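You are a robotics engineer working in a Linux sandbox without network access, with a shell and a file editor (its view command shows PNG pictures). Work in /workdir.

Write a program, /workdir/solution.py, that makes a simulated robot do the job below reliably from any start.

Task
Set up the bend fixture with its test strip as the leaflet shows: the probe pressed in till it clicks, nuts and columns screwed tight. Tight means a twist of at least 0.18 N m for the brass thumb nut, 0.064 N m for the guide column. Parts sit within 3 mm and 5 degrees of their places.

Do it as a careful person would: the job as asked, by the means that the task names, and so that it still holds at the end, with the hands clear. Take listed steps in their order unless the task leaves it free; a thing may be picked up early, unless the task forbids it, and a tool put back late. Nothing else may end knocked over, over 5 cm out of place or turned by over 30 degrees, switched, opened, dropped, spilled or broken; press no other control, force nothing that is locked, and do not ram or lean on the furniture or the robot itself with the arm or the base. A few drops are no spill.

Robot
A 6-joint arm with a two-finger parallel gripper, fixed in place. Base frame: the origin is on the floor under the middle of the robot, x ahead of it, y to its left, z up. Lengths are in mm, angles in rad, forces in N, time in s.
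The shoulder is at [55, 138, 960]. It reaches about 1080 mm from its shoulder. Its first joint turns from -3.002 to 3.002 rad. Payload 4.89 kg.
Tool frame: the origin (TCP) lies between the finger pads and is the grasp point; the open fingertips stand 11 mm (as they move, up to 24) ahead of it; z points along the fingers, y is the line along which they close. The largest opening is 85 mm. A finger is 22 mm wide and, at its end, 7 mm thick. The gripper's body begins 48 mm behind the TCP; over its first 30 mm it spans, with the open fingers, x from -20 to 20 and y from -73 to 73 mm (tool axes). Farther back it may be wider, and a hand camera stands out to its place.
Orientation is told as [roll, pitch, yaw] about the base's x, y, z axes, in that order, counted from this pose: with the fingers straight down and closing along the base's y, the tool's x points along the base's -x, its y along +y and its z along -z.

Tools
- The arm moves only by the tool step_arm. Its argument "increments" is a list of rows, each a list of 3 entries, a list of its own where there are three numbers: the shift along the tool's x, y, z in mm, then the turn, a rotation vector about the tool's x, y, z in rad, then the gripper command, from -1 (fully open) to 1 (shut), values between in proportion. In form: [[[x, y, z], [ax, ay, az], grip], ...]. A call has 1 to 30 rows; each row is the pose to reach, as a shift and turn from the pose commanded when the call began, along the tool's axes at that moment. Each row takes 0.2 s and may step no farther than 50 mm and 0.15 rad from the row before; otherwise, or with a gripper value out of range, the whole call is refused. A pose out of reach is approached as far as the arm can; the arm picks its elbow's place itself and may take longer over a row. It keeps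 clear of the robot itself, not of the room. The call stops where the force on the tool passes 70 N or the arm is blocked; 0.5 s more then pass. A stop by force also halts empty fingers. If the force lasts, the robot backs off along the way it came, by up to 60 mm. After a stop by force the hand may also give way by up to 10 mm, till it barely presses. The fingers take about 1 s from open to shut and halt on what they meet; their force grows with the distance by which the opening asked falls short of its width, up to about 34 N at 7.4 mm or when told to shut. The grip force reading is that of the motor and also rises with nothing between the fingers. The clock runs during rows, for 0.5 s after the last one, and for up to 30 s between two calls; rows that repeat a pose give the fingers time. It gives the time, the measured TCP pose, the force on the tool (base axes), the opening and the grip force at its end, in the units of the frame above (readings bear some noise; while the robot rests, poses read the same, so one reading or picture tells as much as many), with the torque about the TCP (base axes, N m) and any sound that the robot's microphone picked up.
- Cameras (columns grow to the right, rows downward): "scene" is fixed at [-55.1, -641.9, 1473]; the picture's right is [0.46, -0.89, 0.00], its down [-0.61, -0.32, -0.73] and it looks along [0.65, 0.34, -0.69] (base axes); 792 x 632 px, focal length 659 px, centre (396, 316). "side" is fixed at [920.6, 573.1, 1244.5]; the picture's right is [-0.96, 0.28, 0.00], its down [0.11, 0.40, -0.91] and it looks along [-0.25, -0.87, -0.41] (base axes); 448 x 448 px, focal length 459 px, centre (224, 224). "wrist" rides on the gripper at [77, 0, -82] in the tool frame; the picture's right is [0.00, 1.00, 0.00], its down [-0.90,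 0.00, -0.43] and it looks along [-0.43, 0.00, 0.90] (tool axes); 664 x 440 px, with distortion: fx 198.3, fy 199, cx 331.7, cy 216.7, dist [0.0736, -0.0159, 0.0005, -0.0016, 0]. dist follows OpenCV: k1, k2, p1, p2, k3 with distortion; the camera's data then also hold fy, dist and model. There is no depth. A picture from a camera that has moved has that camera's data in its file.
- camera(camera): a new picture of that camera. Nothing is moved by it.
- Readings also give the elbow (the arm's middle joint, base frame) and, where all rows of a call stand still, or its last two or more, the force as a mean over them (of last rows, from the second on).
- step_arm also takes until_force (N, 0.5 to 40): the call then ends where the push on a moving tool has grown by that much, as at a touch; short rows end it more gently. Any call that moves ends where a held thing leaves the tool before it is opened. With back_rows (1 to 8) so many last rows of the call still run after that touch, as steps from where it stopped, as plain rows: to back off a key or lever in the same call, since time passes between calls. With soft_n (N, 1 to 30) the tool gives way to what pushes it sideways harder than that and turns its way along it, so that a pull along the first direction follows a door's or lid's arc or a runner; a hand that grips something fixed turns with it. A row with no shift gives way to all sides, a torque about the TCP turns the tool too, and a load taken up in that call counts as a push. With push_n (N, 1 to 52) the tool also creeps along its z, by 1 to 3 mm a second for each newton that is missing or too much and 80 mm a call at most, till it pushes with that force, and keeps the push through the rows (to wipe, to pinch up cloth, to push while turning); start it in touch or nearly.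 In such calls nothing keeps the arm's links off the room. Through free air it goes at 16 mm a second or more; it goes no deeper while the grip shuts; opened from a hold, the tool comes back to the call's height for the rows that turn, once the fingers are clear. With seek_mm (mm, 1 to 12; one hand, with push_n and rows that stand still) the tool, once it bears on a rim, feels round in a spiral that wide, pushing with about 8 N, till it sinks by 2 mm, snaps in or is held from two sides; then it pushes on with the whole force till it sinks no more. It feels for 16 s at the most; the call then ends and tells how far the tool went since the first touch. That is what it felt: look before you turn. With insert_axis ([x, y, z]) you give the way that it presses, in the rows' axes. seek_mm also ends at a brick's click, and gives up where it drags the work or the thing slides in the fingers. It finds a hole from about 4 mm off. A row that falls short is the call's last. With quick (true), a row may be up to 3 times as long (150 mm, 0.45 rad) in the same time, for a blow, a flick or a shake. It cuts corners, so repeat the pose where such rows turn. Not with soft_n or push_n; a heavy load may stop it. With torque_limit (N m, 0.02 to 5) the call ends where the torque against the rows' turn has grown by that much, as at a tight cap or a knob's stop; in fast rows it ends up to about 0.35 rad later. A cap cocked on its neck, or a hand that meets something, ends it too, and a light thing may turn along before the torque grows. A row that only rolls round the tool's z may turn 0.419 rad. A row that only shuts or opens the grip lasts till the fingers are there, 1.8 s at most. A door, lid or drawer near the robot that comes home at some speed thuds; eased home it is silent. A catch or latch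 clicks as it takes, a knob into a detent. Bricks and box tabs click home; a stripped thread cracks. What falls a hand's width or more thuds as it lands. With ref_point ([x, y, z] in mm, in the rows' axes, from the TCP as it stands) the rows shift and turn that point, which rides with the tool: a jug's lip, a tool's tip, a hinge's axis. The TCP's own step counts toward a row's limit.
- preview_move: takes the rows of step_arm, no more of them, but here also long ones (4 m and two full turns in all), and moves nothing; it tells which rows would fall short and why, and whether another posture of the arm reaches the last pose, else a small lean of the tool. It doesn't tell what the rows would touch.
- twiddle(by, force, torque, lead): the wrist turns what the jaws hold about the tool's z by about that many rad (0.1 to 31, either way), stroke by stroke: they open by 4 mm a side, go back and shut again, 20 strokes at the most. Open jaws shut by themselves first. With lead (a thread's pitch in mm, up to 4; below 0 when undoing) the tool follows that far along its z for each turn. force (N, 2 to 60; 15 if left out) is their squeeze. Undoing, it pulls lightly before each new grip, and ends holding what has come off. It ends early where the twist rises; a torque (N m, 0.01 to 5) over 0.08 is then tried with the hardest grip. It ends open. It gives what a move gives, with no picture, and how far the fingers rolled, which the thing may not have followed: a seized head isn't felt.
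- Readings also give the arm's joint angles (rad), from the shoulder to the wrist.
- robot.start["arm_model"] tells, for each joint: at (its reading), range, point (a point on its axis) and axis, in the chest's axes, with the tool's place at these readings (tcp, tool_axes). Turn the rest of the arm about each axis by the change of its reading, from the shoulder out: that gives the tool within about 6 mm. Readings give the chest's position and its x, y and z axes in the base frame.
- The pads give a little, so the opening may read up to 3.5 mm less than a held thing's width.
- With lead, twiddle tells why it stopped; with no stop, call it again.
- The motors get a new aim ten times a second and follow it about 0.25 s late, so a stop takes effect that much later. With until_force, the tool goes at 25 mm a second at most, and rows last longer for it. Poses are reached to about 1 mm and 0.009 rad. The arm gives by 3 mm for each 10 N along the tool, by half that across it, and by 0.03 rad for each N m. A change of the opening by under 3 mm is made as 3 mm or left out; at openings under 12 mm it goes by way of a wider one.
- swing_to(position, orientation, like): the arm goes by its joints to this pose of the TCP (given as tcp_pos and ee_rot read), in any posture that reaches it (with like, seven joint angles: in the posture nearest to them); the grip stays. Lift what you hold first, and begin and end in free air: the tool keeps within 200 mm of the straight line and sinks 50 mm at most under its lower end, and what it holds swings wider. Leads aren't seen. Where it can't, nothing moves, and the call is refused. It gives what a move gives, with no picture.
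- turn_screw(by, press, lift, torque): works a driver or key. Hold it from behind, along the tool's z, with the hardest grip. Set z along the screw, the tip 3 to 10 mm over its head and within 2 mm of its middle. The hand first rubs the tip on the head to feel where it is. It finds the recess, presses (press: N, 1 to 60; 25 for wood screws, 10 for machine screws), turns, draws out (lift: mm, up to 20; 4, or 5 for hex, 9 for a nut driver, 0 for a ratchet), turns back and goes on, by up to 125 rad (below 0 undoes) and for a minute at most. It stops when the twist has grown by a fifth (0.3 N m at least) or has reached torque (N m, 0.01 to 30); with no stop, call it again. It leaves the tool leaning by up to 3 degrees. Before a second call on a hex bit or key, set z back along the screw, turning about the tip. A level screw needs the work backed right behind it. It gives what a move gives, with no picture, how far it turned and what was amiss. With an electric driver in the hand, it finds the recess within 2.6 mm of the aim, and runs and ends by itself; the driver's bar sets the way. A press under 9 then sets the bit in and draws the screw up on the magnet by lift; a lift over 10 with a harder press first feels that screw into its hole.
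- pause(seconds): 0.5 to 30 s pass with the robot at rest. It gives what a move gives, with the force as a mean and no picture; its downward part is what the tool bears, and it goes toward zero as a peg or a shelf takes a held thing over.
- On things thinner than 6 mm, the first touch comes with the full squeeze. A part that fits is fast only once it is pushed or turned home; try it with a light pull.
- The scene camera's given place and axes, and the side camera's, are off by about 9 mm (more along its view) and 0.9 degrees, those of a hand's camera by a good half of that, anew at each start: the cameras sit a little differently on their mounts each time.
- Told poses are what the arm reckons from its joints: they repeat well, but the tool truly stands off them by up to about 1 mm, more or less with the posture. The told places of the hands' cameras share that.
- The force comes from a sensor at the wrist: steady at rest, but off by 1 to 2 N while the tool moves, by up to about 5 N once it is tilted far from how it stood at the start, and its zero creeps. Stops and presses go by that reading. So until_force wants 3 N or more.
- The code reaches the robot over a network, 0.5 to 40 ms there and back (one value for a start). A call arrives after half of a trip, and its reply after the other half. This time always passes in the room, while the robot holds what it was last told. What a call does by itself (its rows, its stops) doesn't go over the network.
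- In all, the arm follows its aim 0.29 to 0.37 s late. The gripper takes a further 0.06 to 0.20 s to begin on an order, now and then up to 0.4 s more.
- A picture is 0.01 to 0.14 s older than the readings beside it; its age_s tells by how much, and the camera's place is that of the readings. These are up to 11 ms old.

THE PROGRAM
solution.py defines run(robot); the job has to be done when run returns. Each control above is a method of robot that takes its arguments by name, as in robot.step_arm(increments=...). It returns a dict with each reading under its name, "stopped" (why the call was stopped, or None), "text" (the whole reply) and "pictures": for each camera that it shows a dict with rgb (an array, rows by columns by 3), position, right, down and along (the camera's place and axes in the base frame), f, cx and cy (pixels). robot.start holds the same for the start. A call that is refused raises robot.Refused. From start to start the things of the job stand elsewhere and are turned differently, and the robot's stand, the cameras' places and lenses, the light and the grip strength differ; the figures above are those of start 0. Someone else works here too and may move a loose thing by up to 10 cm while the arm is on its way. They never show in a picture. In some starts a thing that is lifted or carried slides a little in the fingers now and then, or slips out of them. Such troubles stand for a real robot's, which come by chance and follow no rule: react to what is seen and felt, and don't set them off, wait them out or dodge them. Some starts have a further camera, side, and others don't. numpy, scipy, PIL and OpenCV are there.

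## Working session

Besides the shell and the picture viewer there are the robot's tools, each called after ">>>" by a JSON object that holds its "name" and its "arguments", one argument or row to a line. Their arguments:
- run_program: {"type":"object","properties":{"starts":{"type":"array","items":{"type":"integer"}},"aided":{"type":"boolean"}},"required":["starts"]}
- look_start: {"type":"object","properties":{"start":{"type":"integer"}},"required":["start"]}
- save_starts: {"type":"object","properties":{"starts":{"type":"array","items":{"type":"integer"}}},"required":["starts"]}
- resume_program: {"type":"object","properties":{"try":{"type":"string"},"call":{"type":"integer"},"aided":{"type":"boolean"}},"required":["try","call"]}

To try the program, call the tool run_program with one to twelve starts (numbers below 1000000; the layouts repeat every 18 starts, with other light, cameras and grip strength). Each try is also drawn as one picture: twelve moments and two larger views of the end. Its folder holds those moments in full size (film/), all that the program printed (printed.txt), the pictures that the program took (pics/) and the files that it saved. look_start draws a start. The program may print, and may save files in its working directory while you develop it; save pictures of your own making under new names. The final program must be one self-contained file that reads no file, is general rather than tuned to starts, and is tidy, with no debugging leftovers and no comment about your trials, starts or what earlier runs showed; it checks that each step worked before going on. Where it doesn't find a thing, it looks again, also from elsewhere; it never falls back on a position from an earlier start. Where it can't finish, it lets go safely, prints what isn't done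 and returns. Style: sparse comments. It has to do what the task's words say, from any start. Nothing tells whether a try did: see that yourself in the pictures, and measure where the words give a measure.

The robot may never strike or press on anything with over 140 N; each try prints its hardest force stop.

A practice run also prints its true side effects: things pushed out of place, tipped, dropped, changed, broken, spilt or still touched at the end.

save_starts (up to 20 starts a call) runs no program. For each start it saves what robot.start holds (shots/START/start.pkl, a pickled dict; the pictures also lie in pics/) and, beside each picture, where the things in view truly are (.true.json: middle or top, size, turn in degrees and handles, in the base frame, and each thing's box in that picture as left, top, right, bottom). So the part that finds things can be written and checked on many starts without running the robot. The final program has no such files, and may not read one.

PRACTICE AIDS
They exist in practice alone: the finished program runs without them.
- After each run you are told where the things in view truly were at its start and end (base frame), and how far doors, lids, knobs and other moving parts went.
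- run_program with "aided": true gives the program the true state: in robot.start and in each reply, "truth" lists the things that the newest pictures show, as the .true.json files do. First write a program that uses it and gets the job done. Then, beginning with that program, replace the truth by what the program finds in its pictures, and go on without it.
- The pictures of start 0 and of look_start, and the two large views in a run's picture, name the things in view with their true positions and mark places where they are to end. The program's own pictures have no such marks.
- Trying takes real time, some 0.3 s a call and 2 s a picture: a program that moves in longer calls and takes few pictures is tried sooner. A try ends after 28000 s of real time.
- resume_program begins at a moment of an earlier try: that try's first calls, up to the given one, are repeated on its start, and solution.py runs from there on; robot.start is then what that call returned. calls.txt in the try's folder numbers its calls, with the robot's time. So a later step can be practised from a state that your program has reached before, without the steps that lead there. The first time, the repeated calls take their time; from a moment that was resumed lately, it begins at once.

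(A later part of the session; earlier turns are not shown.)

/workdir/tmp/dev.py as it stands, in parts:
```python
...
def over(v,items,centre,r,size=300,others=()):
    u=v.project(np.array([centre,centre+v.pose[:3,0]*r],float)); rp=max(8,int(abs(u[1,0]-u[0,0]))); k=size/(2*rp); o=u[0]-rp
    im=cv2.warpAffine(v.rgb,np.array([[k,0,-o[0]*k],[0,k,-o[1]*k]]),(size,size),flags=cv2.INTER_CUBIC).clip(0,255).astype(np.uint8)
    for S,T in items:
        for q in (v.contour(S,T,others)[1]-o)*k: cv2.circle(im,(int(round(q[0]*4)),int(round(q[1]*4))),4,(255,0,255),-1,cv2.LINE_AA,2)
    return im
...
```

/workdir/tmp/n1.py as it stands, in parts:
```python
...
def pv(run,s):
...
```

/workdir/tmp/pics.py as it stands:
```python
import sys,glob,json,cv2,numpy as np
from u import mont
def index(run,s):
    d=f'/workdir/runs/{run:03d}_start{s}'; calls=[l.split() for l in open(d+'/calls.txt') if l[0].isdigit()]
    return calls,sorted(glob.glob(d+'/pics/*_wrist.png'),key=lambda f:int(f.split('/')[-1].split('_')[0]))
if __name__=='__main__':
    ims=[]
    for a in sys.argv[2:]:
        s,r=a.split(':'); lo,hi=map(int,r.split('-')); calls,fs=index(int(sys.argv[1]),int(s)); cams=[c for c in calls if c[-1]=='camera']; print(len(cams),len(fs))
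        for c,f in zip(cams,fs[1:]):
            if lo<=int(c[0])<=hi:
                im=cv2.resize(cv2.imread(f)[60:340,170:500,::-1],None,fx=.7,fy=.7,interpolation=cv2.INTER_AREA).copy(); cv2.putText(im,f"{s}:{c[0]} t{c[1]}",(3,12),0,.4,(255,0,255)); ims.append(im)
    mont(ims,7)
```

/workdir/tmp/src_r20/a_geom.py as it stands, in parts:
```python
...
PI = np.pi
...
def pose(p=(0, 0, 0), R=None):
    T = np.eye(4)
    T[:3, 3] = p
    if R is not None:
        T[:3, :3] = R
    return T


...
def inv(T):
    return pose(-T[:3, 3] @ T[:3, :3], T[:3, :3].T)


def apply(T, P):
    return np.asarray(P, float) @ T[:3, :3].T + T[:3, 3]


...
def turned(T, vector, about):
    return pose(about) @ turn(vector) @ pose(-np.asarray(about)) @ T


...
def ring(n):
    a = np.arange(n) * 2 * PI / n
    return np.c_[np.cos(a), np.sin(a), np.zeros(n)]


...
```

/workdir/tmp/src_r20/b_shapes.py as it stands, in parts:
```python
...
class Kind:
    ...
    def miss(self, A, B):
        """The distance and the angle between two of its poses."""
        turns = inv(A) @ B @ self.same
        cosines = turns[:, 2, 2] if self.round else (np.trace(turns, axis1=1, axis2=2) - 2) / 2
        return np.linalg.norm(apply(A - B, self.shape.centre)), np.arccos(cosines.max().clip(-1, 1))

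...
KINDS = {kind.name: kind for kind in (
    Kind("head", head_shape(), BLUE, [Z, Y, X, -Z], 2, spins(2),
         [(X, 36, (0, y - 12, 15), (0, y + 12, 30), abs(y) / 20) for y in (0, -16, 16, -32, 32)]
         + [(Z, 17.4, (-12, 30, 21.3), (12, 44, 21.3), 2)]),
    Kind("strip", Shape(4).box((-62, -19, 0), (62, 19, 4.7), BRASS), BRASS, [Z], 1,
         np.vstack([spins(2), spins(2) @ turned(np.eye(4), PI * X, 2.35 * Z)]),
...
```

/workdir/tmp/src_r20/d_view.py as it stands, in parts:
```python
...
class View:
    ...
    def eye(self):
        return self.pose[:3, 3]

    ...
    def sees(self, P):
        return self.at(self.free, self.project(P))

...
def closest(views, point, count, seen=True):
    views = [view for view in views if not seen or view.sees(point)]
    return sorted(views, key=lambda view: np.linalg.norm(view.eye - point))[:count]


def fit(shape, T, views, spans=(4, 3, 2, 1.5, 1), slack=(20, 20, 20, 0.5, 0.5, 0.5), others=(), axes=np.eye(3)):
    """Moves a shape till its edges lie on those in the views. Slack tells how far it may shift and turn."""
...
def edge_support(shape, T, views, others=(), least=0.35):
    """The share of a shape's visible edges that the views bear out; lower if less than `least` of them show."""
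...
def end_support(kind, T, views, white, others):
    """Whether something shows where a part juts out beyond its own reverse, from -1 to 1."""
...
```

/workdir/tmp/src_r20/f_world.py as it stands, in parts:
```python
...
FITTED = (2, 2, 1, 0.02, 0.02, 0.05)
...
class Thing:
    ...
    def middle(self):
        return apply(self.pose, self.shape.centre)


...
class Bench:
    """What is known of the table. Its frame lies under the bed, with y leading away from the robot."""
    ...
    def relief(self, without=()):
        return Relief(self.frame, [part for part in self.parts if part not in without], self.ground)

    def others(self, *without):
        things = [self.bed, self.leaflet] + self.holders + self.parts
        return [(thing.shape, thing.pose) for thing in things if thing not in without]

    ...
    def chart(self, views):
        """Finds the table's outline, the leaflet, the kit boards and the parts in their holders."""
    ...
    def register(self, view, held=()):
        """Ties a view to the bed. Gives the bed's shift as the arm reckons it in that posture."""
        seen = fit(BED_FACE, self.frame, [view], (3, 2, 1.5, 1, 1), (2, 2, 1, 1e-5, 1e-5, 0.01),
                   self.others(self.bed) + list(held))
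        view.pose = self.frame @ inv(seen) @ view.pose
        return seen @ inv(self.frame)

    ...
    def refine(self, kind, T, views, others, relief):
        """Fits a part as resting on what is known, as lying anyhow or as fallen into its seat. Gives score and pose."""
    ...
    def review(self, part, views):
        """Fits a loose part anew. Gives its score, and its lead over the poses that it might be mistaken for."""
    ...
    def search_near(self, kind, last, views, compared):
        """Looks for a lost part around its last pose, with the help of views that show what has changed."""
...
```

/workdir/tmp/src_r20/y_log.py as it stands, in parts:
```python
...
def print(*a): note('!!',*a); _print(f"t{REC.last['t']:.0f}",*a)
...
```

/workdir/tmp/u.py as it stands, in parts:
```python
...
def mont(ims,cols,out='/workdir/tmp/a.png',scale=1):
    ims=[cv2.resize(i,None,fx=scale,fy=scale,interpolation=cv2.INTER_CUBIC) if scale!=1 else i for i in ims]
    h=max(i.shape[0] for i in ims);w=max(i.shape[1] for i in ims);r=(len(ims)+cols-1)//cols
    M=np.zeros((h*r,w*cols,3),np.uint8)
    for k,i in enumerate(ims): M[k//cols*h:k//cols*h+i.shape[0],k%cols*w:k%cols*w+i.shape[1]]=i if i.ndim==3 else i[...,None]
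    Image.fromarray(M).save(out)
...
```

>>> {"name": "run_program", "arguments": {
  "starts": [96,97,98,99,100,101,102,103,104,105,106,107]
}}

```text
start 96: the program ran to its end; ended at 1618 s after 732 calls; force stops 0; side effects: none; picture: runs/020_start96/film.png
truly, at the start (base frame, mm): bend fixture bed middle [590.0, -244.0, 763.0], turned -135.0 degrees; support block middle [838.0, 159.0, 755.0], turned 177.0 degrees; thick washer middle [706.0, -21.0, 755.0], turned -135.0 degrees; support roller middle [799.0, -221.0, 749.0], turned 3.0 degrees; stop pin middle [748.0, -64.0, 778.0], turned -135.0 degrees; bronze bush middle [789.0, -23.0, 760.0], turned -135.0 degrees; support block middle [486.0, -108.0, 755.0], turned -120.0 degrees; thick washer middle [368.0, -359.0, 755.0], turned -135.0 degrees; support roller middle [298.0, -542.0, 749.0], turned 49.0 degrees; stop pin middle [410.0, -402.0, 778.0], turned -135.0 degrees; bronze bush middle [369.0, -443.0, 760.0], turned -135.0 degrees; brass test strip middle [865.0, -66.0, 756.0], turned -135.0 degrees; loading head middle [421.0, -588.0, 761.0], turned 100.0 degrees; load pad middle [548.0, -438.0, 752.0], turned -119.0 degrees; deflection probe middle [918.0, 20.0, 750.0], turned -65.0 degrees; brass thumb nut middle [745.0, 18.0, 756.0], turned -135.0 degrees
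truly, at the end (base frame, mm): bend fixture bed middle [590.0, -244.0, 763.0], turned -135.0 degrees; support block middle [641.0, -194.0, 775.0], turned 45.0 degrees; thick washer middle [659.0, -175.0, 771.0], turned -100.0 degrees; support roller middle [558.0, -276.0, 789.0], turned 46.0 degrees; stop pin middle [641.0, -194.0, 788.0], turned -137.0 degrees; bronze bush middle [556.0, -210.0, 829.0], turned -150.0 degrees; support block middle [540.0, -294.0, 775.0], turned -135.0 degrees; thick washer middle [521.0, -312.0, 771.0], turned -115.0 degrees; support roller middle [624.0, -212.0, 789.0], turned 45.0 degrees; stop pin middle [540.0, -294.0, 788.0], turned -120.0 degrees; bronze bush middle [625.0, -279.0, 829.0], turned -79.0 degrees; brass test strip middle [591.0, -244.0, 797.0], turned -135.0 degrees; loading head middle [590.0, -244.0, 815.0], turned 45.0 degrees; load pad middle [590.0, -244.0, 832.0], turned -118.0 degrees; deflection probe middle [590.0, -244.0, 772.0], turned 165.0 degrees; brass thumb nut middle [659.0, -175.0, 783.0], turned -157.0 degrees
Trying again: a part slipped from the fingers.
Trying again: a part slipped from the fingers.
The bend fixture is set up.

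start 97: the program ran to its end; ended at 1404 s after 591 calls; force stops 0; side effects: none; picture: runs/020_start97/film.png
truly, at the start (base frame, mm): bend fixture bed middle [626.0, -208.0, 763.0], turned -135.0 degrees; support block middle [729.0, 114.0, 761.0], turned -58.0 degrees; thick washer middle [741.0, 14.0, 755.0], turned -135.0 degrees; support roller middle [962.0, -57.0, 755.0], turned 23.0 degrees; stop pin middle [783.0, -28.0, 778.0], turned -135.0 degrees; bronze bush middle [824.0, 13.0, 760.0], turned -135.0 degrees; support block middle [442.0, -211.0, 755.0], turned 142.0 degrees; thick washer middle [403.0, -324.0, 755.0], turned -135.0 degrees; support roller middle [470.0, -138.0, 749.0], turned 116.0 degrees; stop pin middle [446.0, -366.0, 778.0], turned -135.0 degrees; bronze bush middle [405.0, -407.0, 760.0], turned -135.0 degrees; brass test strip middle [900.0, -30.0, 756.0], turned -135.0 degrees; loading head middle [286.0, -496.0, 755.0], turned -167.0 degrees; load pad middle [494.0, -377.0, 758.0], turned 59.0 degrees; deflection probe middle [868.0, 138.0, 750.0], turned 10.0 degrees; brass thumb nut middle [781.0, 54.0, 756.0], turned -135.0 degrees
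truly, at the end (base frame, mm): bend fixture bed middle [626.0, -208.0, 763.0], turned -135.0 degrees; support block middle [676.0, -158.0, 775.0], turned 45.0 degrees; thick washer middle [695.0, -139.0, 771.0], turned -94.0 degrees; support roller middle [658.0, -175.0, 789.0], turned 44.0 degrees; stop pin middle [676.0, -158.0, 788.0], turned -150.0 degrees; bronze bush middle [661.0, -243.0, 829.0], turned -151.0 degrees; support block middle [575.0, -259.0, 775.0], turned -135.0 degrees; support roller middle [593.0, -241.0, 789.0], turned -133.0 degrees; stop pin middle [575.0, -258.0, 788.0], turned -120.0 degrees; bronze bush middle [591.0, -174.0, 829.0], turned -106.0 degrees; brass test strip middle [626.0, -208.0, 797.0], turned -135.0 degrees; loading head middle [626.0, -209.0, 815.0], turned -135.0 degrees; load pad middle [626.0, -209.0, 832.0], turned 90.0 degrees; deflection probe middle [626.0, -208.0, 772.0], turned -15.0 degrees; brass thumb nut middle [694.0, -140.0, 783.0], turned -179.0 degrees; guide column middle [591.0, -174.0, 802.0], turned -161.0 degrees
The bend fixture is set up.

start 98: the program ran to its end; ended at 1433 s after 575 calls; force stops 0; side effects: none; picture: runs/020_start98/film.png
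truly, at the start (base frame, mm): bend fixture bed middle [661.0, -314.0, 763.0], turned -135.0 degrees; support block middle [962.0, 18.0, 758.0], turned 0.0 degrees; thick washer middle [768.0, -67.0, 755.0], turned -138.0 degrees; support roller middle [992.0, -187.0, 752.0], turned 164.0 degrees; stop pin middle [808.0, -112.0, 778.0], turned -138.0 degrees; bronze bush middle [851.0, -73.0, 760.0], turned -138.0 degrees; support block middle [327.0, -598.0, 758.0], turned 91.0 degrees; thick washer middle [439.0, -430.0, 755.0], turned -135.0 degrees; support roller middle [429.0, -327.0, 749.0], turned -166.0 degrees; stop pin middle [481.0, -472.0, 778.0], turned -135.0 degrees; bronze bush middle [440.0, -513.0, 760.0], turned -135.0 degrees; brass test strip middle [924.0, -121.0, 756.0], turned -138.0 degrees; loading head middle [571.0, -473.0, 755.0], turned 48.0 degrees; load pad middle [403.0, -684.0, 752.0], turned 134.0 degrees; deflection probe middle [702.0, -142.0, 750.0], turned 73.0 degrees; brass thumb nut middle [810.0, -30.0, 756.0], turned -138.0 degrees
truly, at the end (base frame, mm): bend fixture bed middle [661.0, -314.0, 763.0], turned -135.0 degrees; support block middle [712.0, -264.0, 775.0], turned 45.0 degrees; support roller middle [694.0, -282.0, 789.0], turned -136.0 degrees; stop pin middle [711.0, -264.0, 788.0], turned -150.0 degrees; bronze bush middle [627.0, -280.0, 829.0], turned -165.0 degrees; support block middle [611.0, -365.0, 775.0], turned -135.0 degrees; thick washer middle [592.0, -383.0, 771.0], turned -135.0 degrees; support roller middle [628.0, -346.0, 789.0], turned -135.0 degrees; stop pin middle [611.0, -364.0, 788.0], turned -120.0 degrees; bronze bush middle [696.0, -349.0, 829.0], turned -120.0 degrees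; brass test strip middle [661.0, -314.0, 797.0], turned -135.0 degrees; loading head middle [661.0, -315.0, 815.0], turned 45.0 degrees; load pad middle [661.0, -314.0, 832.0], turned 164.0 degrees; deflection probe middle [661.0, -314.0, 772.0], turned 135.0 degrees; brass thumb nut middle [730.0, -246.0, 783.0], turned -165.0 degrees; guide column middle [627.0, -280.0, 802.0], turned -164.0 degrees
The bend fixture is set up.

start 99: the program ran to its end; ended at 1402 s after 607 calls; force stops 0; side effects: none; picture: runs/020_start99/film.png
truly, at the start (base frame, mm): bend fixture bed middle [626.0, -209.0, 763.0], turned -135.0 degrees; support block middle [715.0, -57.0, 755.0], turned -54.0 degrees; thick washer middle [741.0, 22.0, 755.0], turned -135.0 degrees; support roller middle [586.0, 13.0, 749.0], turned -179.0 degrees; stop pin middle [784.0, -20.0, 778.0], turned -135.0 degrees; bronze bush middle [824.0, 22.0, 760.0], turned -135.0 degrees; support block middle [268.0, -363.0, 761.0], turned -88.0 degrees; thick washer middle [400.0, -324.0, 755.0], turned -135.0 degrees; support roller middle [441.0, -291.0, 752.0], turned -74.0 degrees; stop pin middle [443.0, -367.0, 778.0], turned -135.0 degrees; bronze bush middle [402.0, -408.0, 760.0], turned -135.0 degrees; brass test strip middle [900.0, -21.0, 756.0], turned -135.0 degrees; loading head middle [454.0, -597.0, 758.0], turned -54.0 degrees; load pad middle [292.0, -496.0, 752.0], turned -117.0 degrees; deflection probe middle [836.0, -79.0, 756.0], turned 76.0 degrees; brass thumb nut middle [780.0, 62.0, 756.0], turned -135.0 degrees
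truly, at the end (base frame, mm): bend fixture bed middle [626.0, -209.0, 763.0], turned -135.0 degrees; support block middle [576.0, -259.0, 775.0], turned -135.0 degrees; thick washer middle [694.0, -140.0, 771.0], turned -79.0 degrees; support roller middle [657.0, -177.0, 789.0], turned -136.0 degrees; stop pin middle [675.0, -159.0, 788.0], turned -149.0 degrees; bronze bush middle [591.0, -174.0, 829.0], turned -150.0 degrees; support block middle [676.0, -159.0, 775.0], turned 45.0 degrees; thick washer middle [557.0, -277.0, 771.0], turned -89.0 degrees; support roller middle [594.0, -241.0, 789.0], turned 44.0 degrees; stop pin middle [576.0, -259.0, 788.0], turned -120.0 degrees; bronze bush middle [660.0, -243.0, 829.0], turned -106.0 degrees; brass test strip middle [626.0, -208.0, 797.0], turned -135.0 degrees; loading head middle [626.0, -208.0, 815.0], turned 45.0 degrees; load pad middle [626.0, -208.0, 832.0], turned -104.0 degrees; deflection probe middle [626.0, -209.0, 772.0], turned 132.0 degrees; brass thumb nut middle [694.0, -140.0, 783.0], turned -127.0 degrees
The bend fixture is set up.

start 100: the program ran to its end; ended at 2539 s after 1332 calls; force stops 0; side effects: none; picture: runs/020_start100/film.png
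truly, at the start (base frame, mm): bend fixture bed middle [520.0, -244.0, 763.0], turned -135.0 degrees; support block middle [696.0, -252.0, 755.0], turned -126.0 degrees; thick washer middle [635.0, -21.0, 755.0], turned -135.0 degrees; support roller middle [614.0, 130.0, 749.0], turned -30.0 degrees; stop pin middle [677.0, -64.0, 778.0], turned -135.0 degrees; bronze bush middle [718.0, -23.0, 760.0], turned -135.0 degrees; support block middle [176.0, -350.0, 761.0], turned 96.0 degrees; thick washer middle [297.0, -359.0, 755.0], turned -135.0 degrees; support roller middle [409.0, -603.0, 752.0], turned -100.0 degrees; stop pin middle [339.0, -402.0, 778.0], turned -135.0 degrees; bronze bush middle [298.0, -443.0, 760.0], turned -135.0 degrees; brass test strip middle [794.0, -66.0, 756.0], turned -135.0 degrees; loading head middle [327.0, -577.0, 762.0], turned -32.0 degrees; load pad middle [486.0, -489.0, 752.0], turned -22.0 degrees; deflection probe middle [598.0, -68.0, 750.0], turned 173.0 degrees; brass thumb nut middle [675.0, 18.0, 756.0], turned -135.0 degrees
truly, at the end (base frame, mm): bend fixture bed middle [520.0, -244.0, 763.0], turned -135.0 degrees; support block middle [470.0, -294.0, 775.0], turned -135.0 degrees; thick washer middle [588.0, -176.0, 771.0], turned -147.0 degrees; support roller middle [551.0, -213.0, 789.0], turned 44.0 degrees; stop pin middle [569.0, -195.0, 788.0], turned -151.0 degrees; bronze bush middle [485.0, -209.0, 829.0], turned -166.0 degrees; support block middle [569.0, -195.0, 775.0], turned 45.0 degrees; thick washer middle [450.0, -312.0, 771.0], turned -121.0 degrees; support roller middle [488.0, -276.0, 789.0], turned -135.0 degrees; stop pin middle [470.0, -293.0, 788.0], turned -105.0 degrees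; bronze bush middle [555.0, -279.0, 829.0], turned -105.0 degrees; brass test strip middle [520.0, -244.0, 797.0], turned 45.0 degrees; loading head middle [520.0, -244.0, 815.0], turned 45.0 degrees; load pad middle [520.0, -244.0, 832.0], turned -7.0 degrees; deflection probe middle [520.0, -244.0, 772.0], turned 120.0 degrees; brass thumb nut middle [588.0, -175.0, 783.0], turned -148.0 degrees
Trying again: a part slipped from the fingers.
Trying again: a part slipped from the fingers.
Trying again: a part slipped from the fingers.
Trying again: the fingers did not close on the column as they should.
Trying again: the column did not go in.
Trying again: a part slipped from the fingers.
Trying again: a part slipped from the fingers.
The strip has been moved from its place.
Trying again: a part slipped from the fingers.
The bend fixture is set up.

start 101: the program ran to its end; ended at 1400 s after 592 calls; force stops 0; side effects: none; picture: runs/020_start101/film.png
truly, at the start (base frame, mm): bend fixture bed middle [697.0, -279.0, 763.0], turned -135.0 degrees; support block middle [867.0, 128.0, 760.0], turned -144.0 degrees; thick washer middle [805.0, -41.0, 755.0], turned -133.0 degrees; support roller middle [663.0, -96.0, 749.0], turned 168.0 degrees; stop pin middle [849.0, -82.0, 778.0], turned -133.0 degrees; bronze bush middle [889.0, -40.0, 760.0], turned -133.0 degrees; support block middle [518.0, -251.0, 755.0], turned -26.0 degrees; thick washer middle [474.0, -394.0, 755.0], turned -135.0 degrees; support roller middle [439.0, -315.0, 752.0], turned -37.0 degrees; stop pin middle [516.0, -437.0, 778.0], turned -135.0 degrees; bronze bush middle [475.0, -478.0, 760.0], turned -135.0 degrees; brass test strip middle [966.0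, -80.0, 756.0], turned -133.0 degrees; loading head middle [524.0, -676.0, 758.0], turned -52.0 degrees; load pad middle [426.0, -640.0, 752.0], turned 35.0 degrees; deflection probe middle [935.0, 71.0, 753.0], turned 47.0 degrees; brass thumb nut middle [844.0, 0.0, 756.0], turned -133.0 degrees
truly, at the end (base frame, mm): bend fixture bed middle [697.0, -279.0, 763.0], turned -135.0 degrees; support block middle [747.0, -229.0, 775.0], turned 45.0 degrees; thick washer middle [766.0, -210.0, 771.0], turned -138.0 degrees; support roller middle [665.0, -311.0, 789.0], turned -134.0 degrees; stop pin middle [747.0, -229.0, 788.0], turned -151.0 degrees; bronze bush middle [662.0, -244.0, 829.0], turned -150.0 degrees; support block middle [647.0, -329.0, 775.0], turned -135.0 degrees; support roller middle [730.0, -247.0, 789.0], turned 45.0 degrees; stop pin middle [647.0, -329.0, 788.0], turned -121.0 degrees; bronze bush middle [731.0, -314.0, 829.0], turned -106.0 degrees; brass test strip middle [697.0, -278.0, 797.0], turned -135.0 degrees; loading head middle [697.0, -279.0, 815.0], turned 45.0 degrees; load pad middle [697.0, -279.0, 832.0], turned 79.0 degrees; deflection probe middle [697.0, -279.0, 772.0], turned 151.0 degrees; brass thumb nut middle [765.0, -210.0, 783.0], turned -157.0 degrees; guide column middle [662.0, -244.0, 802.0], turned -147.0 degrees
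The bend fixture is set up.

start 102: the program ran to its end; ended at 1464 s after 616 calls; force stops 0; side effects: none; picture: runs/020_start102/film.png
truly, at the start (base frame, mm): bend fixture bed middle [591.0, -244.0, 763.0], turned -135.0 degrees; support block middle [712.0, -138.0, 755.0], turned -48.0 degrees; thick washer middle [717.0, 17.0, 755.0], turned -147.0 degrees; support roller middle [906.0, 134.0, 749.0], turned 60.0 degrees; stop pin middle [750.0, -33.0, 778.0], turned -147.0 degrees; bronze bush middle [798.0, -1.0, 760.0], turned -147.0 degrees; support block middle [430.0, -325.0, 755.0], turned -52.0 degrees; thick washer middle [368.0, -359.0, 755.0], turned -135.0 degrees; support roller middle [449.0, -480.0, 755.0], turned 121.0 degrees; stop pin middle [410.0, -401.0, 778.0], turned -135.0 degrees; bronze bush middle [369.0, -443.0, 760.0], turned -135.0 degrees; brass test strip middle [864.0, -59.0, 756.0], turned -147.0 degrees; loading head middle [235.0, -543.0, 755.0], turned -43.0 degrees; load pad middle [363.0, -264.0, 752.0], turned 161.0 degrees; deflection probe middle [663.0, -308.0, 750.0], turned 19.0 degrees; brass thumb nut middle [764.0, 48.0, 756.0], turned -147.0 degrees
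truly, at the end (base frame, mm): bend fixture bed middle [590.0, -244.0, 763.0], turned -135.0 degrees; support block middle [641.0, -193.0, 775.0], turned 45.0 degrees; thick washer middle [660.0, -175.0, 771.0], turned -168.0 degrees; support roller middle [623.0, -212.0, 789.0], turned -134.0 degrees; stop pin middle [641.0, -194.0, 788.0], turned -165.0 degrees; bronze bush middle [556.0, -209.0, 829.0], turned -180.0 degrees; support block middle [540.0, -294.0, 775.0], turned -135.0 degrees; thick washer middle [522.0, -312.0, 771.0], turned -107.0 degrees; support roller middle [558.0, -276.0, 789.0], turned -136.0 degrees; stop pin middle [540.0, -294.0, 788.0], turned -121.0 degrees; bronze bush middle [625.0, -278.0, 829.0], turned -105.0 degrees; brass test strip middle [591.0, -243.0, 797.0], turned -135.0 degrees; loading head middle [590.0, -244.0, 815.0], turned 45.0 degrees; load pad middle [590.0, -244.0, 832.0], turned 177.0 degrees; deflection probe middle [590.0, -244.0, 772.0], turned 137.0 degrees; brass thumb nut middle [659.0, -175.0, 783.0], turned 155.0 degrees
Trying again: the block is no longer where it was.
The bend fixture is set up.

start 103: the program ran to its end; ended at 1451 s after 620 calls; force stops 0; side effects: none; picture: runs/020_start103/film.png
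truly, at the start (base frame, mm): bend fixture bed middle [767.0, -279.0, 763.0], turned -135.0 degrees; support block middle [945.0, -197.0, 759.0], turned -97.0 degrees; thick washer middle [869.0, -37.0, 755.0], turned -137.0 degrees; support roller middle [1114.0, -104.0, 755.0], turned -80.0 degrees; stop pin middle [909.0, -81.0, 778.0], turned -137.0 degrees; bronze bush middle [952.0, -42.0, 760.0], turned -137.0 degrees; support block middle [489.0, -619.0, 758.0], turned -173.0 degrees; thick washer middle [545.0, -394.0, 755.0], turned -135.0 degrees; support roller middle [395.0, -595.0, 749.0], turned 53.0 degrees; stop pin middle [587.0, -437.0, 778.0], turned -135.0 degrees; bronze bush middle [546.0, -478.0, 760.0], turned -135.0 degrees; brass test strip middle [1026.0, -88.0, 756.0], turned -137.0 degrees; loading head middle [658.0, -498.0, 761.0], turned -62.0 degrees; load pad middle [686.0, -636.0, 752.0], turned -140.0 degrees; deflection probe middle [1076.0, 59.0, 750.0], turned 22.0 degrees; brass thumb nut middle [910.0, 1.0, 756.0], turned -137.0 degrees
truly, at the end (base frame, mm): bend fixture bed middle [767.0, -279.0, 763.0], turned -135.0 degrees; support block middle [717.0, -329.0, 775.0], turned -135.0 degrees; support roller middle [735.0, -311.0, 789.0], turned -135.0 degrees; stop pin middle [817.0, -228.0, 788.0], turned -152.0 degrees; bronze bush middle [732.0, -244.0, 829.0], turned -150.0 degrees; support block middle [817.0, -228.0, 775.0], turned 45.0 degrees; thick washer middle [698.0, -348.0, 771.0], turned -85.0 degrees; support roller middle [799.0, -246.0, 789.0], turned -135.0 degrees; stop pin middle [717.0, -329.0, 788.0], turned -120.0 degrees; bronze bush middle [802.0, -314.0, 829.0], turned -106.0 degrees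; brass test strip middle [767.0, -278.0, 797.0], turned -135.0 degrees; loading head middle [767.0, -279.0, 815.0], turned -135.0 degrees; load pad middle [767.0, -279.0, 832.0], turned -111.0 degrees; deflection probe middle [767.0, -279.0, 772.0], turned -122.0 degrees; brass thumb nut middle [836.0, -210.0, 783.0], turned -166.0 degrees; guide column middle [732.0, -244.0, 802.0], turned -162.0 degrees
The bend fixture is set up.

start 104: the program ran to its end; ended at 1456 s after 596 calls; force stops 0; side effects: none; picture: runs/020_start104/film.png
truly, at the start (base frame, mm): bend fixture bed middle [661.0, -244.0, 763.0], turned -135.0 degrees; support block middle [725.0, 83.0, 759.0], turned 40.0 degrees; thick washer middle [776.0, -21.0, 755.0], turned -135.0 degrees; support roller middle [877.0, 159.0, 749.0], turned 167.0 degrees; stop pin middle [819.0, -63.0, 778.0], turned -135.0 degrees; bronze bush middle [860.0, -22.0, 760.0], turned -135.0 degrees; support block middle [599.0, -436.0, 758.0], turned 47.0 degrees; thick washer middle [439.0, -359.0, 755.0], turned -135.0 degrees; support roller middle [388.0, -240.0, 749.0], turned -57.0 degrees; stop pin middle [481.0, -401.0, 778.0], turned -135.0 degrees; bronze bush middle [440.0, -442.0, 760.0], turned -135.0 degrees; brass test strip middle [936.0, -65.0, 756.0], turned -135.0 degrees; loading head middle [803.0, -283.0, 755.0], turned 144.0 degrees; load pad middle [536.0, -553.0, 758.0], turned 26.0 degrees; deflection probe middle [707.0, -41.0, 750.0], turned 158.0 degrees; brass thumb nut middle [816.0, 19.0, 756.0], turned -135.0 degrees
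truly, at the end (base frame, mm): bend fixture bed middle [661.0, -243.0, 763.0], turned -135.0 degrees; support block middle [711.0, -193.0, 775.0], turned 45.0 degrees; thick washer middle [730.0, -174.0, 771.0], turned -170.0 degrees; support roller middle [693.0, -212.0, 789.0], turned -135.0 degrees; stop pin middle [711.0, -193.0, 788.0], turned -138.0 degrees; bronze bush middle [626.0, -209.0, 829.0], turned -150.0 degrees; support block middle [611.0, -294.0, 775.0], turned -135.0 degrees; thick washer middle [592.0, -313.0, 771.0], turned -116.0 degrees; support roller middle [629.0, -276.0, 789.0], turned 45.0 degrees; stop pin middle [611.0, -293.0, 788.0], turned -119.0 degrees; bronze bush middle [696.0, -278.0, 829.0], turned -104.0 degrees; brass test strip middle [661.0, -243.0, 797.0], turned -135.0 degrees; loading head middle [661.0, -244.0, 815.0], turned 45.0 degrees; load pad middle [661.0, -243.0, 832.0], turned 41.0 degrees; deflection probe middle [661.0, -243.0, 772.0], turned 149.0 degrees; brass thumb nut middle [730.0, -175.0, 783.0], turned -150.0 degrees
The bend fixture is set up.

start 105: the program ran to its end; ended at 1512 s after 626 calls; force stops 0; side effects: none; picture: runs/020_start105/film.png
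truly, at the start (base frame, mm): bend fixture bed middle [661.0, -315.0, 763.0], turned -135.0 degrees; support block middle [666.0, -105.0, 755.0], turned 105.0 degrees; thick washer middle [795.0, -83.0, 755.0], turned -135.0 degrees; support roller middle [867.0, -284.0, 749.0], turned 107.0 degrees; stop pin middle [837.0, -125.0, 778.0], turned -135.0 degrees; bronze bush middle [878.0, -84.0, 760.0], turned -135.0 degrees; support block middle [258.0, -450.0, 759.0], turned -137.0 degrees; thick washer middle [438.0, -430.0, 755.0], turned -135.0 degrees; support roller middle [479.0, -361.0, 749.0], turned 21.0 degrees; stop pin middle [481.0, -472.0, 778.0], turned -135.0 degrees; bronze bush middle [440.0, -513.0, 760.0], turned -135.0 degrees; brass test strip middle [954.0, -127.0, 756.0], turned -135.0 degrees; loading head middle [558.0, -520.0, 761.0], turned -21.0 degrees; load pad middle [305.0, -590.0, 752.0], turned -135.0 degrees; deflection probe middle [755.0, -13.0, 756.0], turned -26.0 degrees; brass thumb nut middle [835.0, -43.0, 756.0], turned -135.0 degrees
truly, at the end (base frame, mm): bend fixture bed middle [661.0, -314.0, 763.0], turned -135.0 degrees; support block middle [611.0, -365.0, 775.0], turned -135.0 degrees; thick washer middle [730.0, -246.0, 771.0], turned -172.0 degrees; support roller middle [692.0, -282.0, 789.0], turned -135.0 degrees; stop pin middle [711.0, -264.0, 788.0], turned -149.0 degrees; bronze bush middle [626.0, -280.0, 829.0], turned -165.0 degrees; support block middle [711.0, -264.0, 775.0], turned 45.0 degrees; thick washer middle [593.0, -384.0, 771.0], turned -110.0 degrees; support roller middle [629.0, -347.0, 789.0], turned 45.0 degrees; stop pin middle [611.0, -364.0, 788.0], turned -119.0 degrees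; bronze bush middle [696.0, -349.0, 829.0], turned -121.0 degrees; brass test strip middle [660.0, -314.0, 797.0], turned -135.0 degrees; loading head middle [661.0, -314.0, 815.0], turned 45.0 degrees; load pad middle [661.0, -314.0, 832.0], turned 24.0 degrees; deflection probe middle [661.0, -314.0, 772.0], turned -74.0 degrees; brass thumb nut middle [729.0, -246.0, 783.0], turned -152.0 degrees
The bend fixture is set up.

start 106: the program ran to its end; ended at 1377 s after 589 calls; force stops 0; side effects: none; picture: runs/020_start106/film.png
truly, at the start (base frame, mm): bend fixture bed middle [626.0, -279.0, 763.0], turned -135.0 degrees; support block middle [604.0, -84.0, 755.0], turned 163.0 degrees; thick washer middle [748.0, -49.0, 755.0], turned -138.0 degrees; support roller middle [718.0, 105.0, 749.0], turned 118.0 degrees; stop pin middle [787.0, -94.0, 778.0], turned -138.0 degrees; bronze bush middle [831.0, -55.0, 760.0], turned -138.0 degrees; support block middle [416.0, -273.0, 755.0], turned 162.0 degrees; thick washer middle [403.0, -394.0, 755.0], turned -135.0 degrees; support roller middle [502.0, -565.0, 755.0], turned -38.0 degrees; stop pin middle [446.0, -437.0, 778.0], turned -135.0 degrees; bronze bush middle [405.0, -478.0, 760.0], turned -135.0 degrees; brass test strip middle [904.0, -103.0, 756.0], turned -138.0 degrees; loading head middle [506.0, -399.0, 755.0], turned 54.0 degrees; load pad middle [307.0, -370.0, 758.0], turned -154.0 degrees; deflection probe middle [932.0, 75.0, 750.0], turned 52.0 degrees; brass thumb nut middle [789.0, -12.0, 756.0], turned -138.0 degrees
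truly, at the end (base frame, mm): bend fixture bed middle [626.0, -279.0, 763.0], turned -135.0 degrees; support block middle [676.0, -229.0, 775.0], turned 45.0 degrees; thick washer middle [694.0, -210.0, 771.0], turned -138.0 degrees; support roller middle [658.0, -246.0, 789.0], turned -135.0 degrees; stop pin middle [676.0, -229.0, 788.0], turned -150.0 degrees; bronze bush middle [591.0, -245.0, 829.0], turned -165.0 degrees; support block middle [575.0, -329.0, 775.0], turned -135.0 degrees; thick washer middle [557.0, -347.0, 771.0], turned -115.0 degrees; support roller middle [593.0, -312.0, 789.0], turned 45.0 degrees; stop pin middle [576.0, -329.0, 788.0], turned -120.0 degrees; bronze bush middle [660.0, -314.0, 829.0], turned -120.0 degrees; brass test strip middle [626.0, -279.0, 797.0], turned -135.0 degrees; loading head middle [626.0, -279.0, 815.0], turned 45.0 degrees; load pad middle [626.0, -279.0, 832.0], turned -124.0 degrees; deflection probe middle [626.0, -279.0, 772.0], turned 133.0 degrees; brass thumb nut middle [694.0, -210.0, 783.0], turned -139.0 degrees
The bend fixture is set up.

start 107: the program ran to its end; ended at 1480 s after 604 calls; force stops 0; side effects: none; picture: runs/020_start107/film.png
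truly, at the start (base frame, mm): bend fixture bed middle [555.0, -279.0, 763.0], turned -135.0 degrees; support block middle [872.0, 73.0, 755.0], turned -36.0 degrees; thick washer middle [670.0, -56.0, 755.0], turned -135.0 degrees; support roller middle [606.0, -35.0, 752.0], turned 90.0 degrees; stop pin middle [713.0, -99.0, 778.0], turned -135.0 degrees; bronze bush middle [754.0, -58.0, 760.0], turned -135.0 degrees; support block middle [213.0, -385.0, 761.0], turned 87.0 degrees; thick washer middle [332.0, -394.0, 755.0], turned -135.0 degrees; support roller middle [268.0, -331.0, 753.0], turned -106.0 degrees; stop pin middle [375.0, -437.0, 778.0], turned -135.0 degrees; bronze bush middle [334.0, -478.0, 760.0], turned -135.0 degrees; brass test strip middle [829.0, -101.0, 756.0], turned -135.0 degrees; loading head middle [496.0, -479.0, 755.0], turned 27.0 degrees; load pad middle [361.0, -370.0, 752.0], turned -56.0 degrees; deflection probe middle [542.0, -52.0, 750.0], turned -162.0 degrees; brass thumb nut middle [710.0, -17.0, 756.0], turned -135.0 degrees
truly, at the end (base frame, mm): bend fixture bed middle [555.0, -279.0, 763.0], turned -135.0 degrees; support block middle [606.0, -229.0, 775.0], turned 45.0 degrees; thick washer middle [624.0, -210.0, 771.0], turned -147.0 degrees; support roller middle [587.0, -247.0, 789.0], turned -135.0 degrees; stop pin middle [606.0, -229.0, 788.0], turned -150.0 degrees; bronze bush middle [590.0, -314.0, 829.0], turned -166.0 degrees; support block middle [505.0, -329.0, 775.0], turned -136.0 degrees; thick washer middle [486.0, -348.0, 771.0], turned 159.0 degrees; support roller middle [524.0, -311.0, 789.0], turned -136.0 degrees; stop pin middle [505.0, -329.0, 788.0], turned -106.0 degrees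; bronze bush middle [521.0, -245.0, 829.0], turned -104.0 degrees; brass test strip middle [556.0, -279.0, 797.0], turned -135.0 degrees; loading head middle [555.0, -279.0, 815.0], turned 45.0 degrees; load pad middle [556.0, -279.0, 832.0], turned -42.0 degrees; deflection probe middle [555.0, -279.0, 772.0], turned 167.0 degrees; brass thumb nut middle [624.0, -210.0, 783.0], turned -163.0 degrees
Trying again: the fingers did not close on the probe as they should.
The bend fixture is set up.
```

```bash
cd /workdir; cp solution.py tmp/solution_r20.py; cd tmp; python3 - <<'E'
import pics,cv2
from u import mont
ims=[]
for s in range(96,108):
    c,fs=pics.index(20,s); im=cv2.imread(fs[-1])[40:300,200:460,::-1].copy(); cv2.putText(im,str(s),(3,12),0,.45,(255,0,255)); ims.append(im)
mont(ims,6)
E
```

```text
(no output)
```

View /workdir/tmp/a.png

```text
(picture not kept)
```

View /workdir/runs/020_start100/film.png

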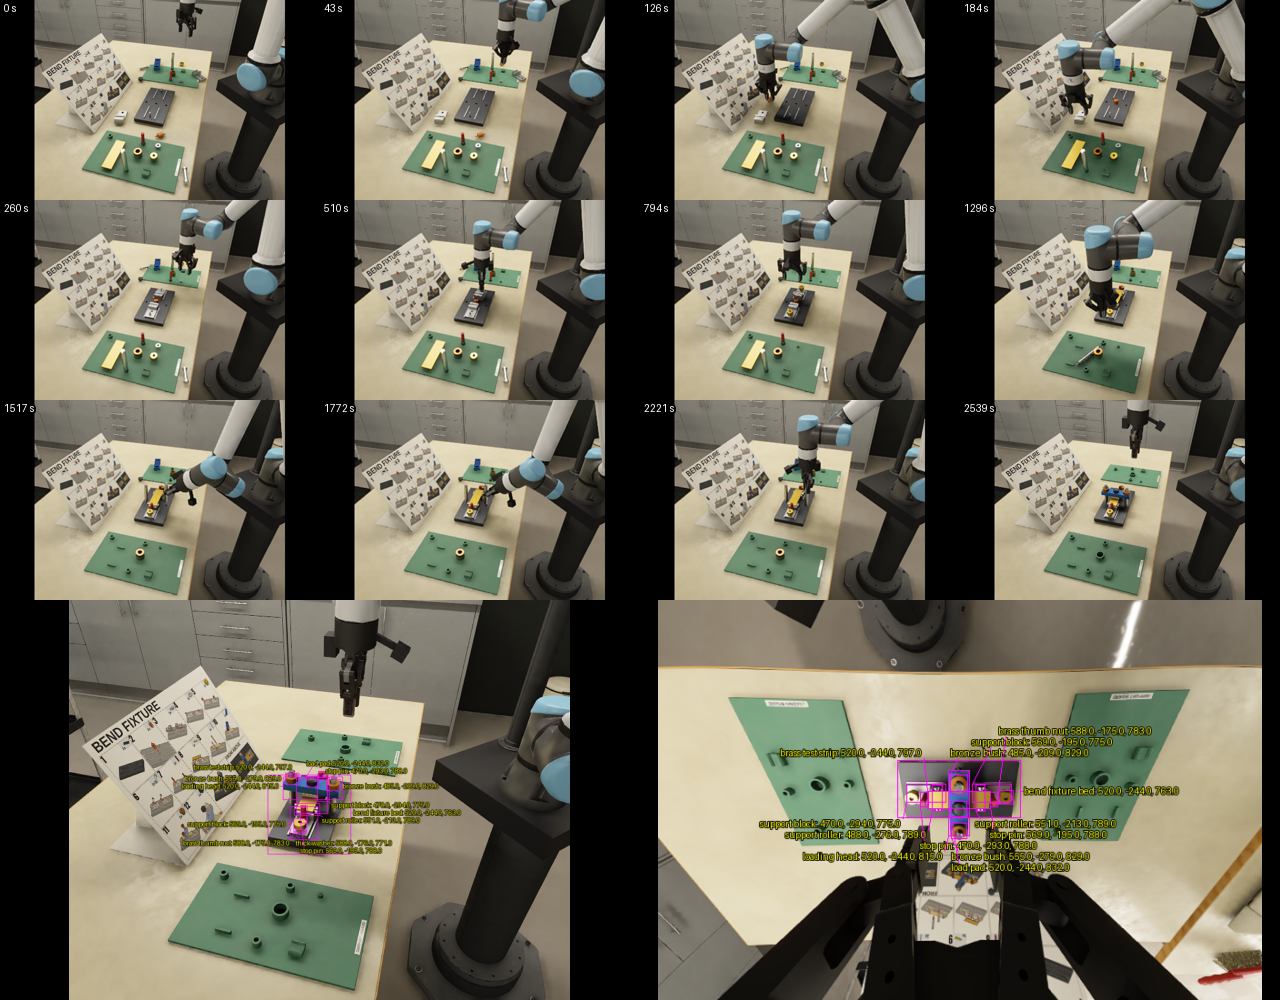

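```bash
cd /workdir/tmp; cat > n9.py <<'E'
from n1 import *
ims=[]; K=KINDS['nut']; C=KINDS['column']; run=int(sys.argv[1])
for s in range(int(sys.argv[2]),int(sys.argv[3])):
    g,bed=pv(run,s); cams=[int(c[0]) for c in pics.index(run,s)[0] if c[-1]=='camera']; vs=[g(n,42) for n in cams[-28:]]; o=[]
    for side in (1,-1):
        G=bed@pose((side*97.5,0,32.6)); p=apply(G,K.shape.centre)
        ok=[v for v in vs if v.sees(p+16*ring(8)).all() and side*apply(inv(bed),v.eye)[0]>-10]; near=closest(ok,p,3)
        F=fit(K.shape,G,near,slack=(2,2,3,.01,.01,.01)); U=fit(K.shape,G@turned(np.eye(4),PI*X,10.5*Z),near,slack=FITTED)
        o.append(f'{K.miss(F,G)[0]:.1f}mm {edge_support(K.shape,F,near):.2f}/{edge_support(K.shape,U,near):.2f}')
        im=over(near[0],[],p,24,125); cv2.putText(im,str(s),(3,12),0,.4,(255,0,255)); ims.append(im)
    print(s,o)
mont(ims,12)
E
python3 n9.py 20 96 108; cp a.png b.png; python3 - <<'E'
import pics
c,_=pics.index(20,100); cams=[(int(x[0]),x[1]) for x in c if x[-1]=='camera']
print([(a,b) for a,b in zip(cams,cams[1:]) if b[0]-a[0]>20])
E
```

```text
96 ['1.0mm 0.59/0.30', '0.7mm 0.63/0.31']
97 ['0.4mm 0.45/0.23', '1.2mm 0.66/0.25']
98 ['1.3mm 0.72/0.33', '1.2mm 0.62/0.24']
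99 ['0.8mm 0.65/0.29', '0.6mm 0.65/0.27']
100 ['0.6mm 0.65/0.33', '2.2mm 0.56/0.28']
101 ['0.7mm 0.73/0.29', '0.6mm 0.62/0.26']
102 ['0.9mm 0.72/0.32', '1.8mm 0.74/0.34']
103 ['1.1mm 0.67/0.28', '3.3mm 0.58/0.24']
104 ['1.0mm 0.70/0.32', '3.0mm 0.66/0.30']
105 ['1.5mm 0.66/0.31', '0.7mm 0.62/0.26']
106 ['0.5mm 0.65/0.34', '1.5mm 0.52/0.23']
107 ['0.6mm 0.54/0.24', '2.2mm 0.55/0.23']
[((688, '1517.3'), (771, '1606.8')), ((771, '1606.8'), (854, '1696.0')), ((854, '1696.0'), (938, '1790.3'))]
```

View /workdir/tmp/b.png

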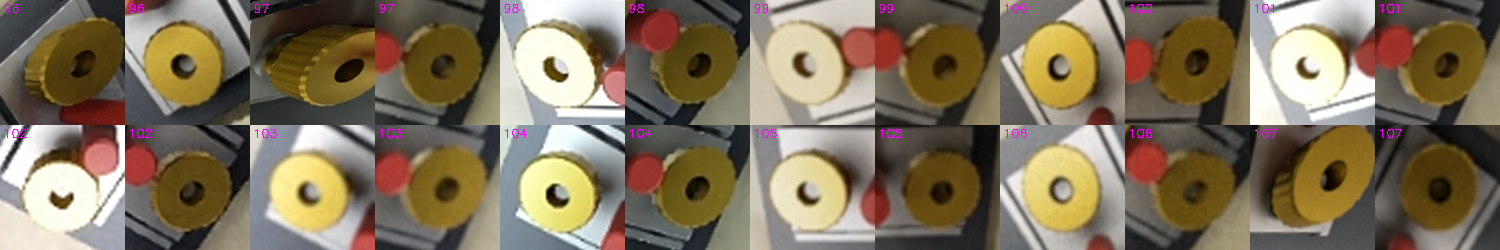

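```bash
cd /workdir/tmp; cat > n10.py <<'E'
from n1 import *
K=KINDS['nut']
for s in range(96,108):
    c,_=pics.index(20,s); tw=[(int(b[0]),float(b[1])-float(a[1])) for a,b in zip(c,c[1:]) if b[-1]=='twiddle']; gr=[]
    for n,d in tw:
        if gr and n-gr[-1][0]<5: gr[-1]=[n,gr[-1][1]+d]
        else: gr.append([n,d])
    o=[]
    if s in(100,103,104,107):
        g,bed=pv(20,s); cams=[int(x[0]) for x in c if x[-1]=='camera' and int(x[0])>gr[1][0]][:45]; B=Bench(bed); vs=[g(n,40) for n in cams]
        for side in(1,-1):
            G=bed@pose((side*97.5,0,32.6)); p=apply(G,K.shape.centre); near=closest([v for v in vs if v.sees(p+16*ring(8)).all()],p,9); [B.register(v) for v in near]
            o.append((inv(G)@fit(K.shape,G,near,slack=(2,2,3,.01,.01,.01)))[:3,3].round(1))
    print(s,[round(d) for _,d in gr],*o)
g,bed=pv(20,100); cams=[int(x[0]) for x in pics.index(20,100)[0] if x[-1]=='camera']; i=cams.index(688)
mont([cv2.resize(g(n).rgb[70:330,200:460].astype(np.uint8),(250,250)) for n in cams[i-3:i+3]],6)
E
python3 n10.py; grep -h "rose to" ../runs/018_start84/notes.txt | cut -d'w' -f3- | cut -c1-260 | head -4
```

```text
96 [163, 163, 107, 106]
97 [164, 162, 107, 115]
98 [168, 167, 118, 112]
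99 [161, 162, 107, 107]
100 [165, 166, 109, 109] [-0.4  0.5 -0.1] [ 0.7 -0.3  0.5]
101 [163, 164, 109, 108]
102 [169, 170, 112, 113]
103 [161, 165, 108, 107] [-0.8  0.3  0. ] [ 0.4 -0.2  0.4]
104 [169, 166, 110, 110] [-0.6  0.4 -0. ] [ 0.6 -0.4  0.3]
105 [168, 168, 112, 111]
106 [162, 163, 107, 106]
107 [169, 168, 118, 117] [-0.6  0.4  0. ] [ 0.3 -0.   0.2]
40.7 fingers rolled: 3.543 | strokes: 4 | stopped: the twist at the wrist rose to the torque asked for
40.7 fingers rolled: 3.543 | strokes: 4 | stopped: the twist at the wrist rose to the torque asked for
25.3 fingers rolled: 6.702 | strokes: 5 | stopped: the twist at the wrist rose to the torque asked for
25.3 fingers rolled: 6.318 | strokes: 5 | stopped: the twist at the wrist rose to the torque asked for
```

View /workdir/tmp/a.png

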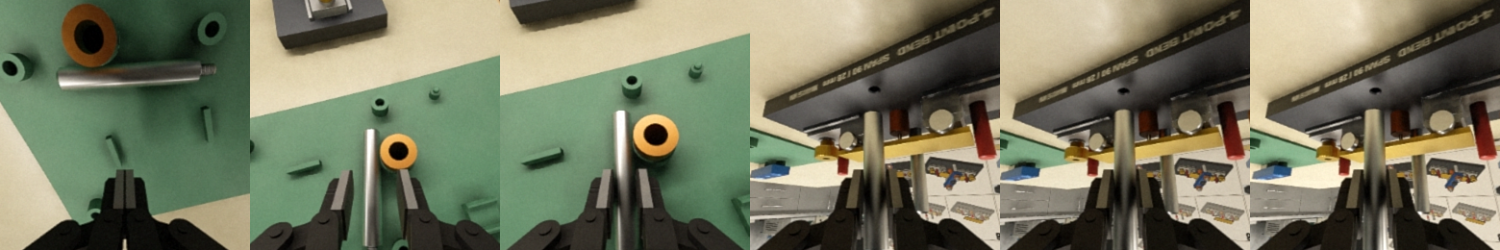

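```bash
cd /workdir/tmp; cat > n11.py <<'E'
from n1 import *
g,bed=pv(20,100); cams=[(int(x[0]),float(x[1])) for x in pics.index(20,100)[0] if x[-1]=='camera']; i=[c[0] for c in cams].index(688); print(cams[i-16:i+1])
K=KINDS['column']; B=Bench(bed); sv=[g(n,0) for n in g.sv]; B.chart(sv); B.parts=[p for p in B.parts if p.kind.name=='bush']
bush=max(B.parts,key=lambda p:p.middle[0]); vs=[g(n,0) for n,_ in cams[i-7:i-2]]
B.search_near(K,bush.pose,vs,vs[:1]); p=B.parts[-1]; print(p.kind.name); T0=p.pose; rel=B.relief(B.parts); ims=[]
for V in (vs[-2:],vs):
    for T in (T0,T0@K.reverse):
        sc,F=B.refine(K,T,V,B.others(p),rel); print(len(V),round(sc,2),round(edge_support(K.shape,F,V,B.others(p)),2),round(end_support(K,F,V,B.white,B.others(p)),2),F[:3,2],apply(inv(bed)@F,K.shape.centre))
        ims.append(over(vs[-1],[(K.shape,F)],p.middle,70,280))
    p.pose=T0; print(B.review(p,V),p.pose[:3,2])
mont(ims,4)
E
python3 n11.py
```

```text
[(651, 1451.0), (653, 1453.9), (655, 1456.4), (657, 1458.9), (659, 1461.3), (661, 1463.8), (663, 1466.3), (665, 1468.8), (667, 1471.3), (670, 1490.6), (672, 1492.7), (674, 1494.8), (676, 1496.5), (678, 1498.2), (680, 1504.4), (685, 1509.6), (688, 1517.3)]
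bush
2 0.0 0.0 0.0 [ 0. -0.  1.] [296.4  -15.43  73.5 ]
2 0.0 0.0 0.0 [-0.  0. -1.] [296.4  -15.43  73.5 ]
(np.float64(0.0), 1) [ 0. -0.  1.]
5 0.0 0.0 0.0 [ 0. -0.  1.] [296.4  -15.43  73.5 ]
5 0.0 0.0 0.0 [-0.  0. -1.] [296.4  -15.43  73.5 ]
(np.float64(0.0), 1) [ 0. -0.  1.]
```

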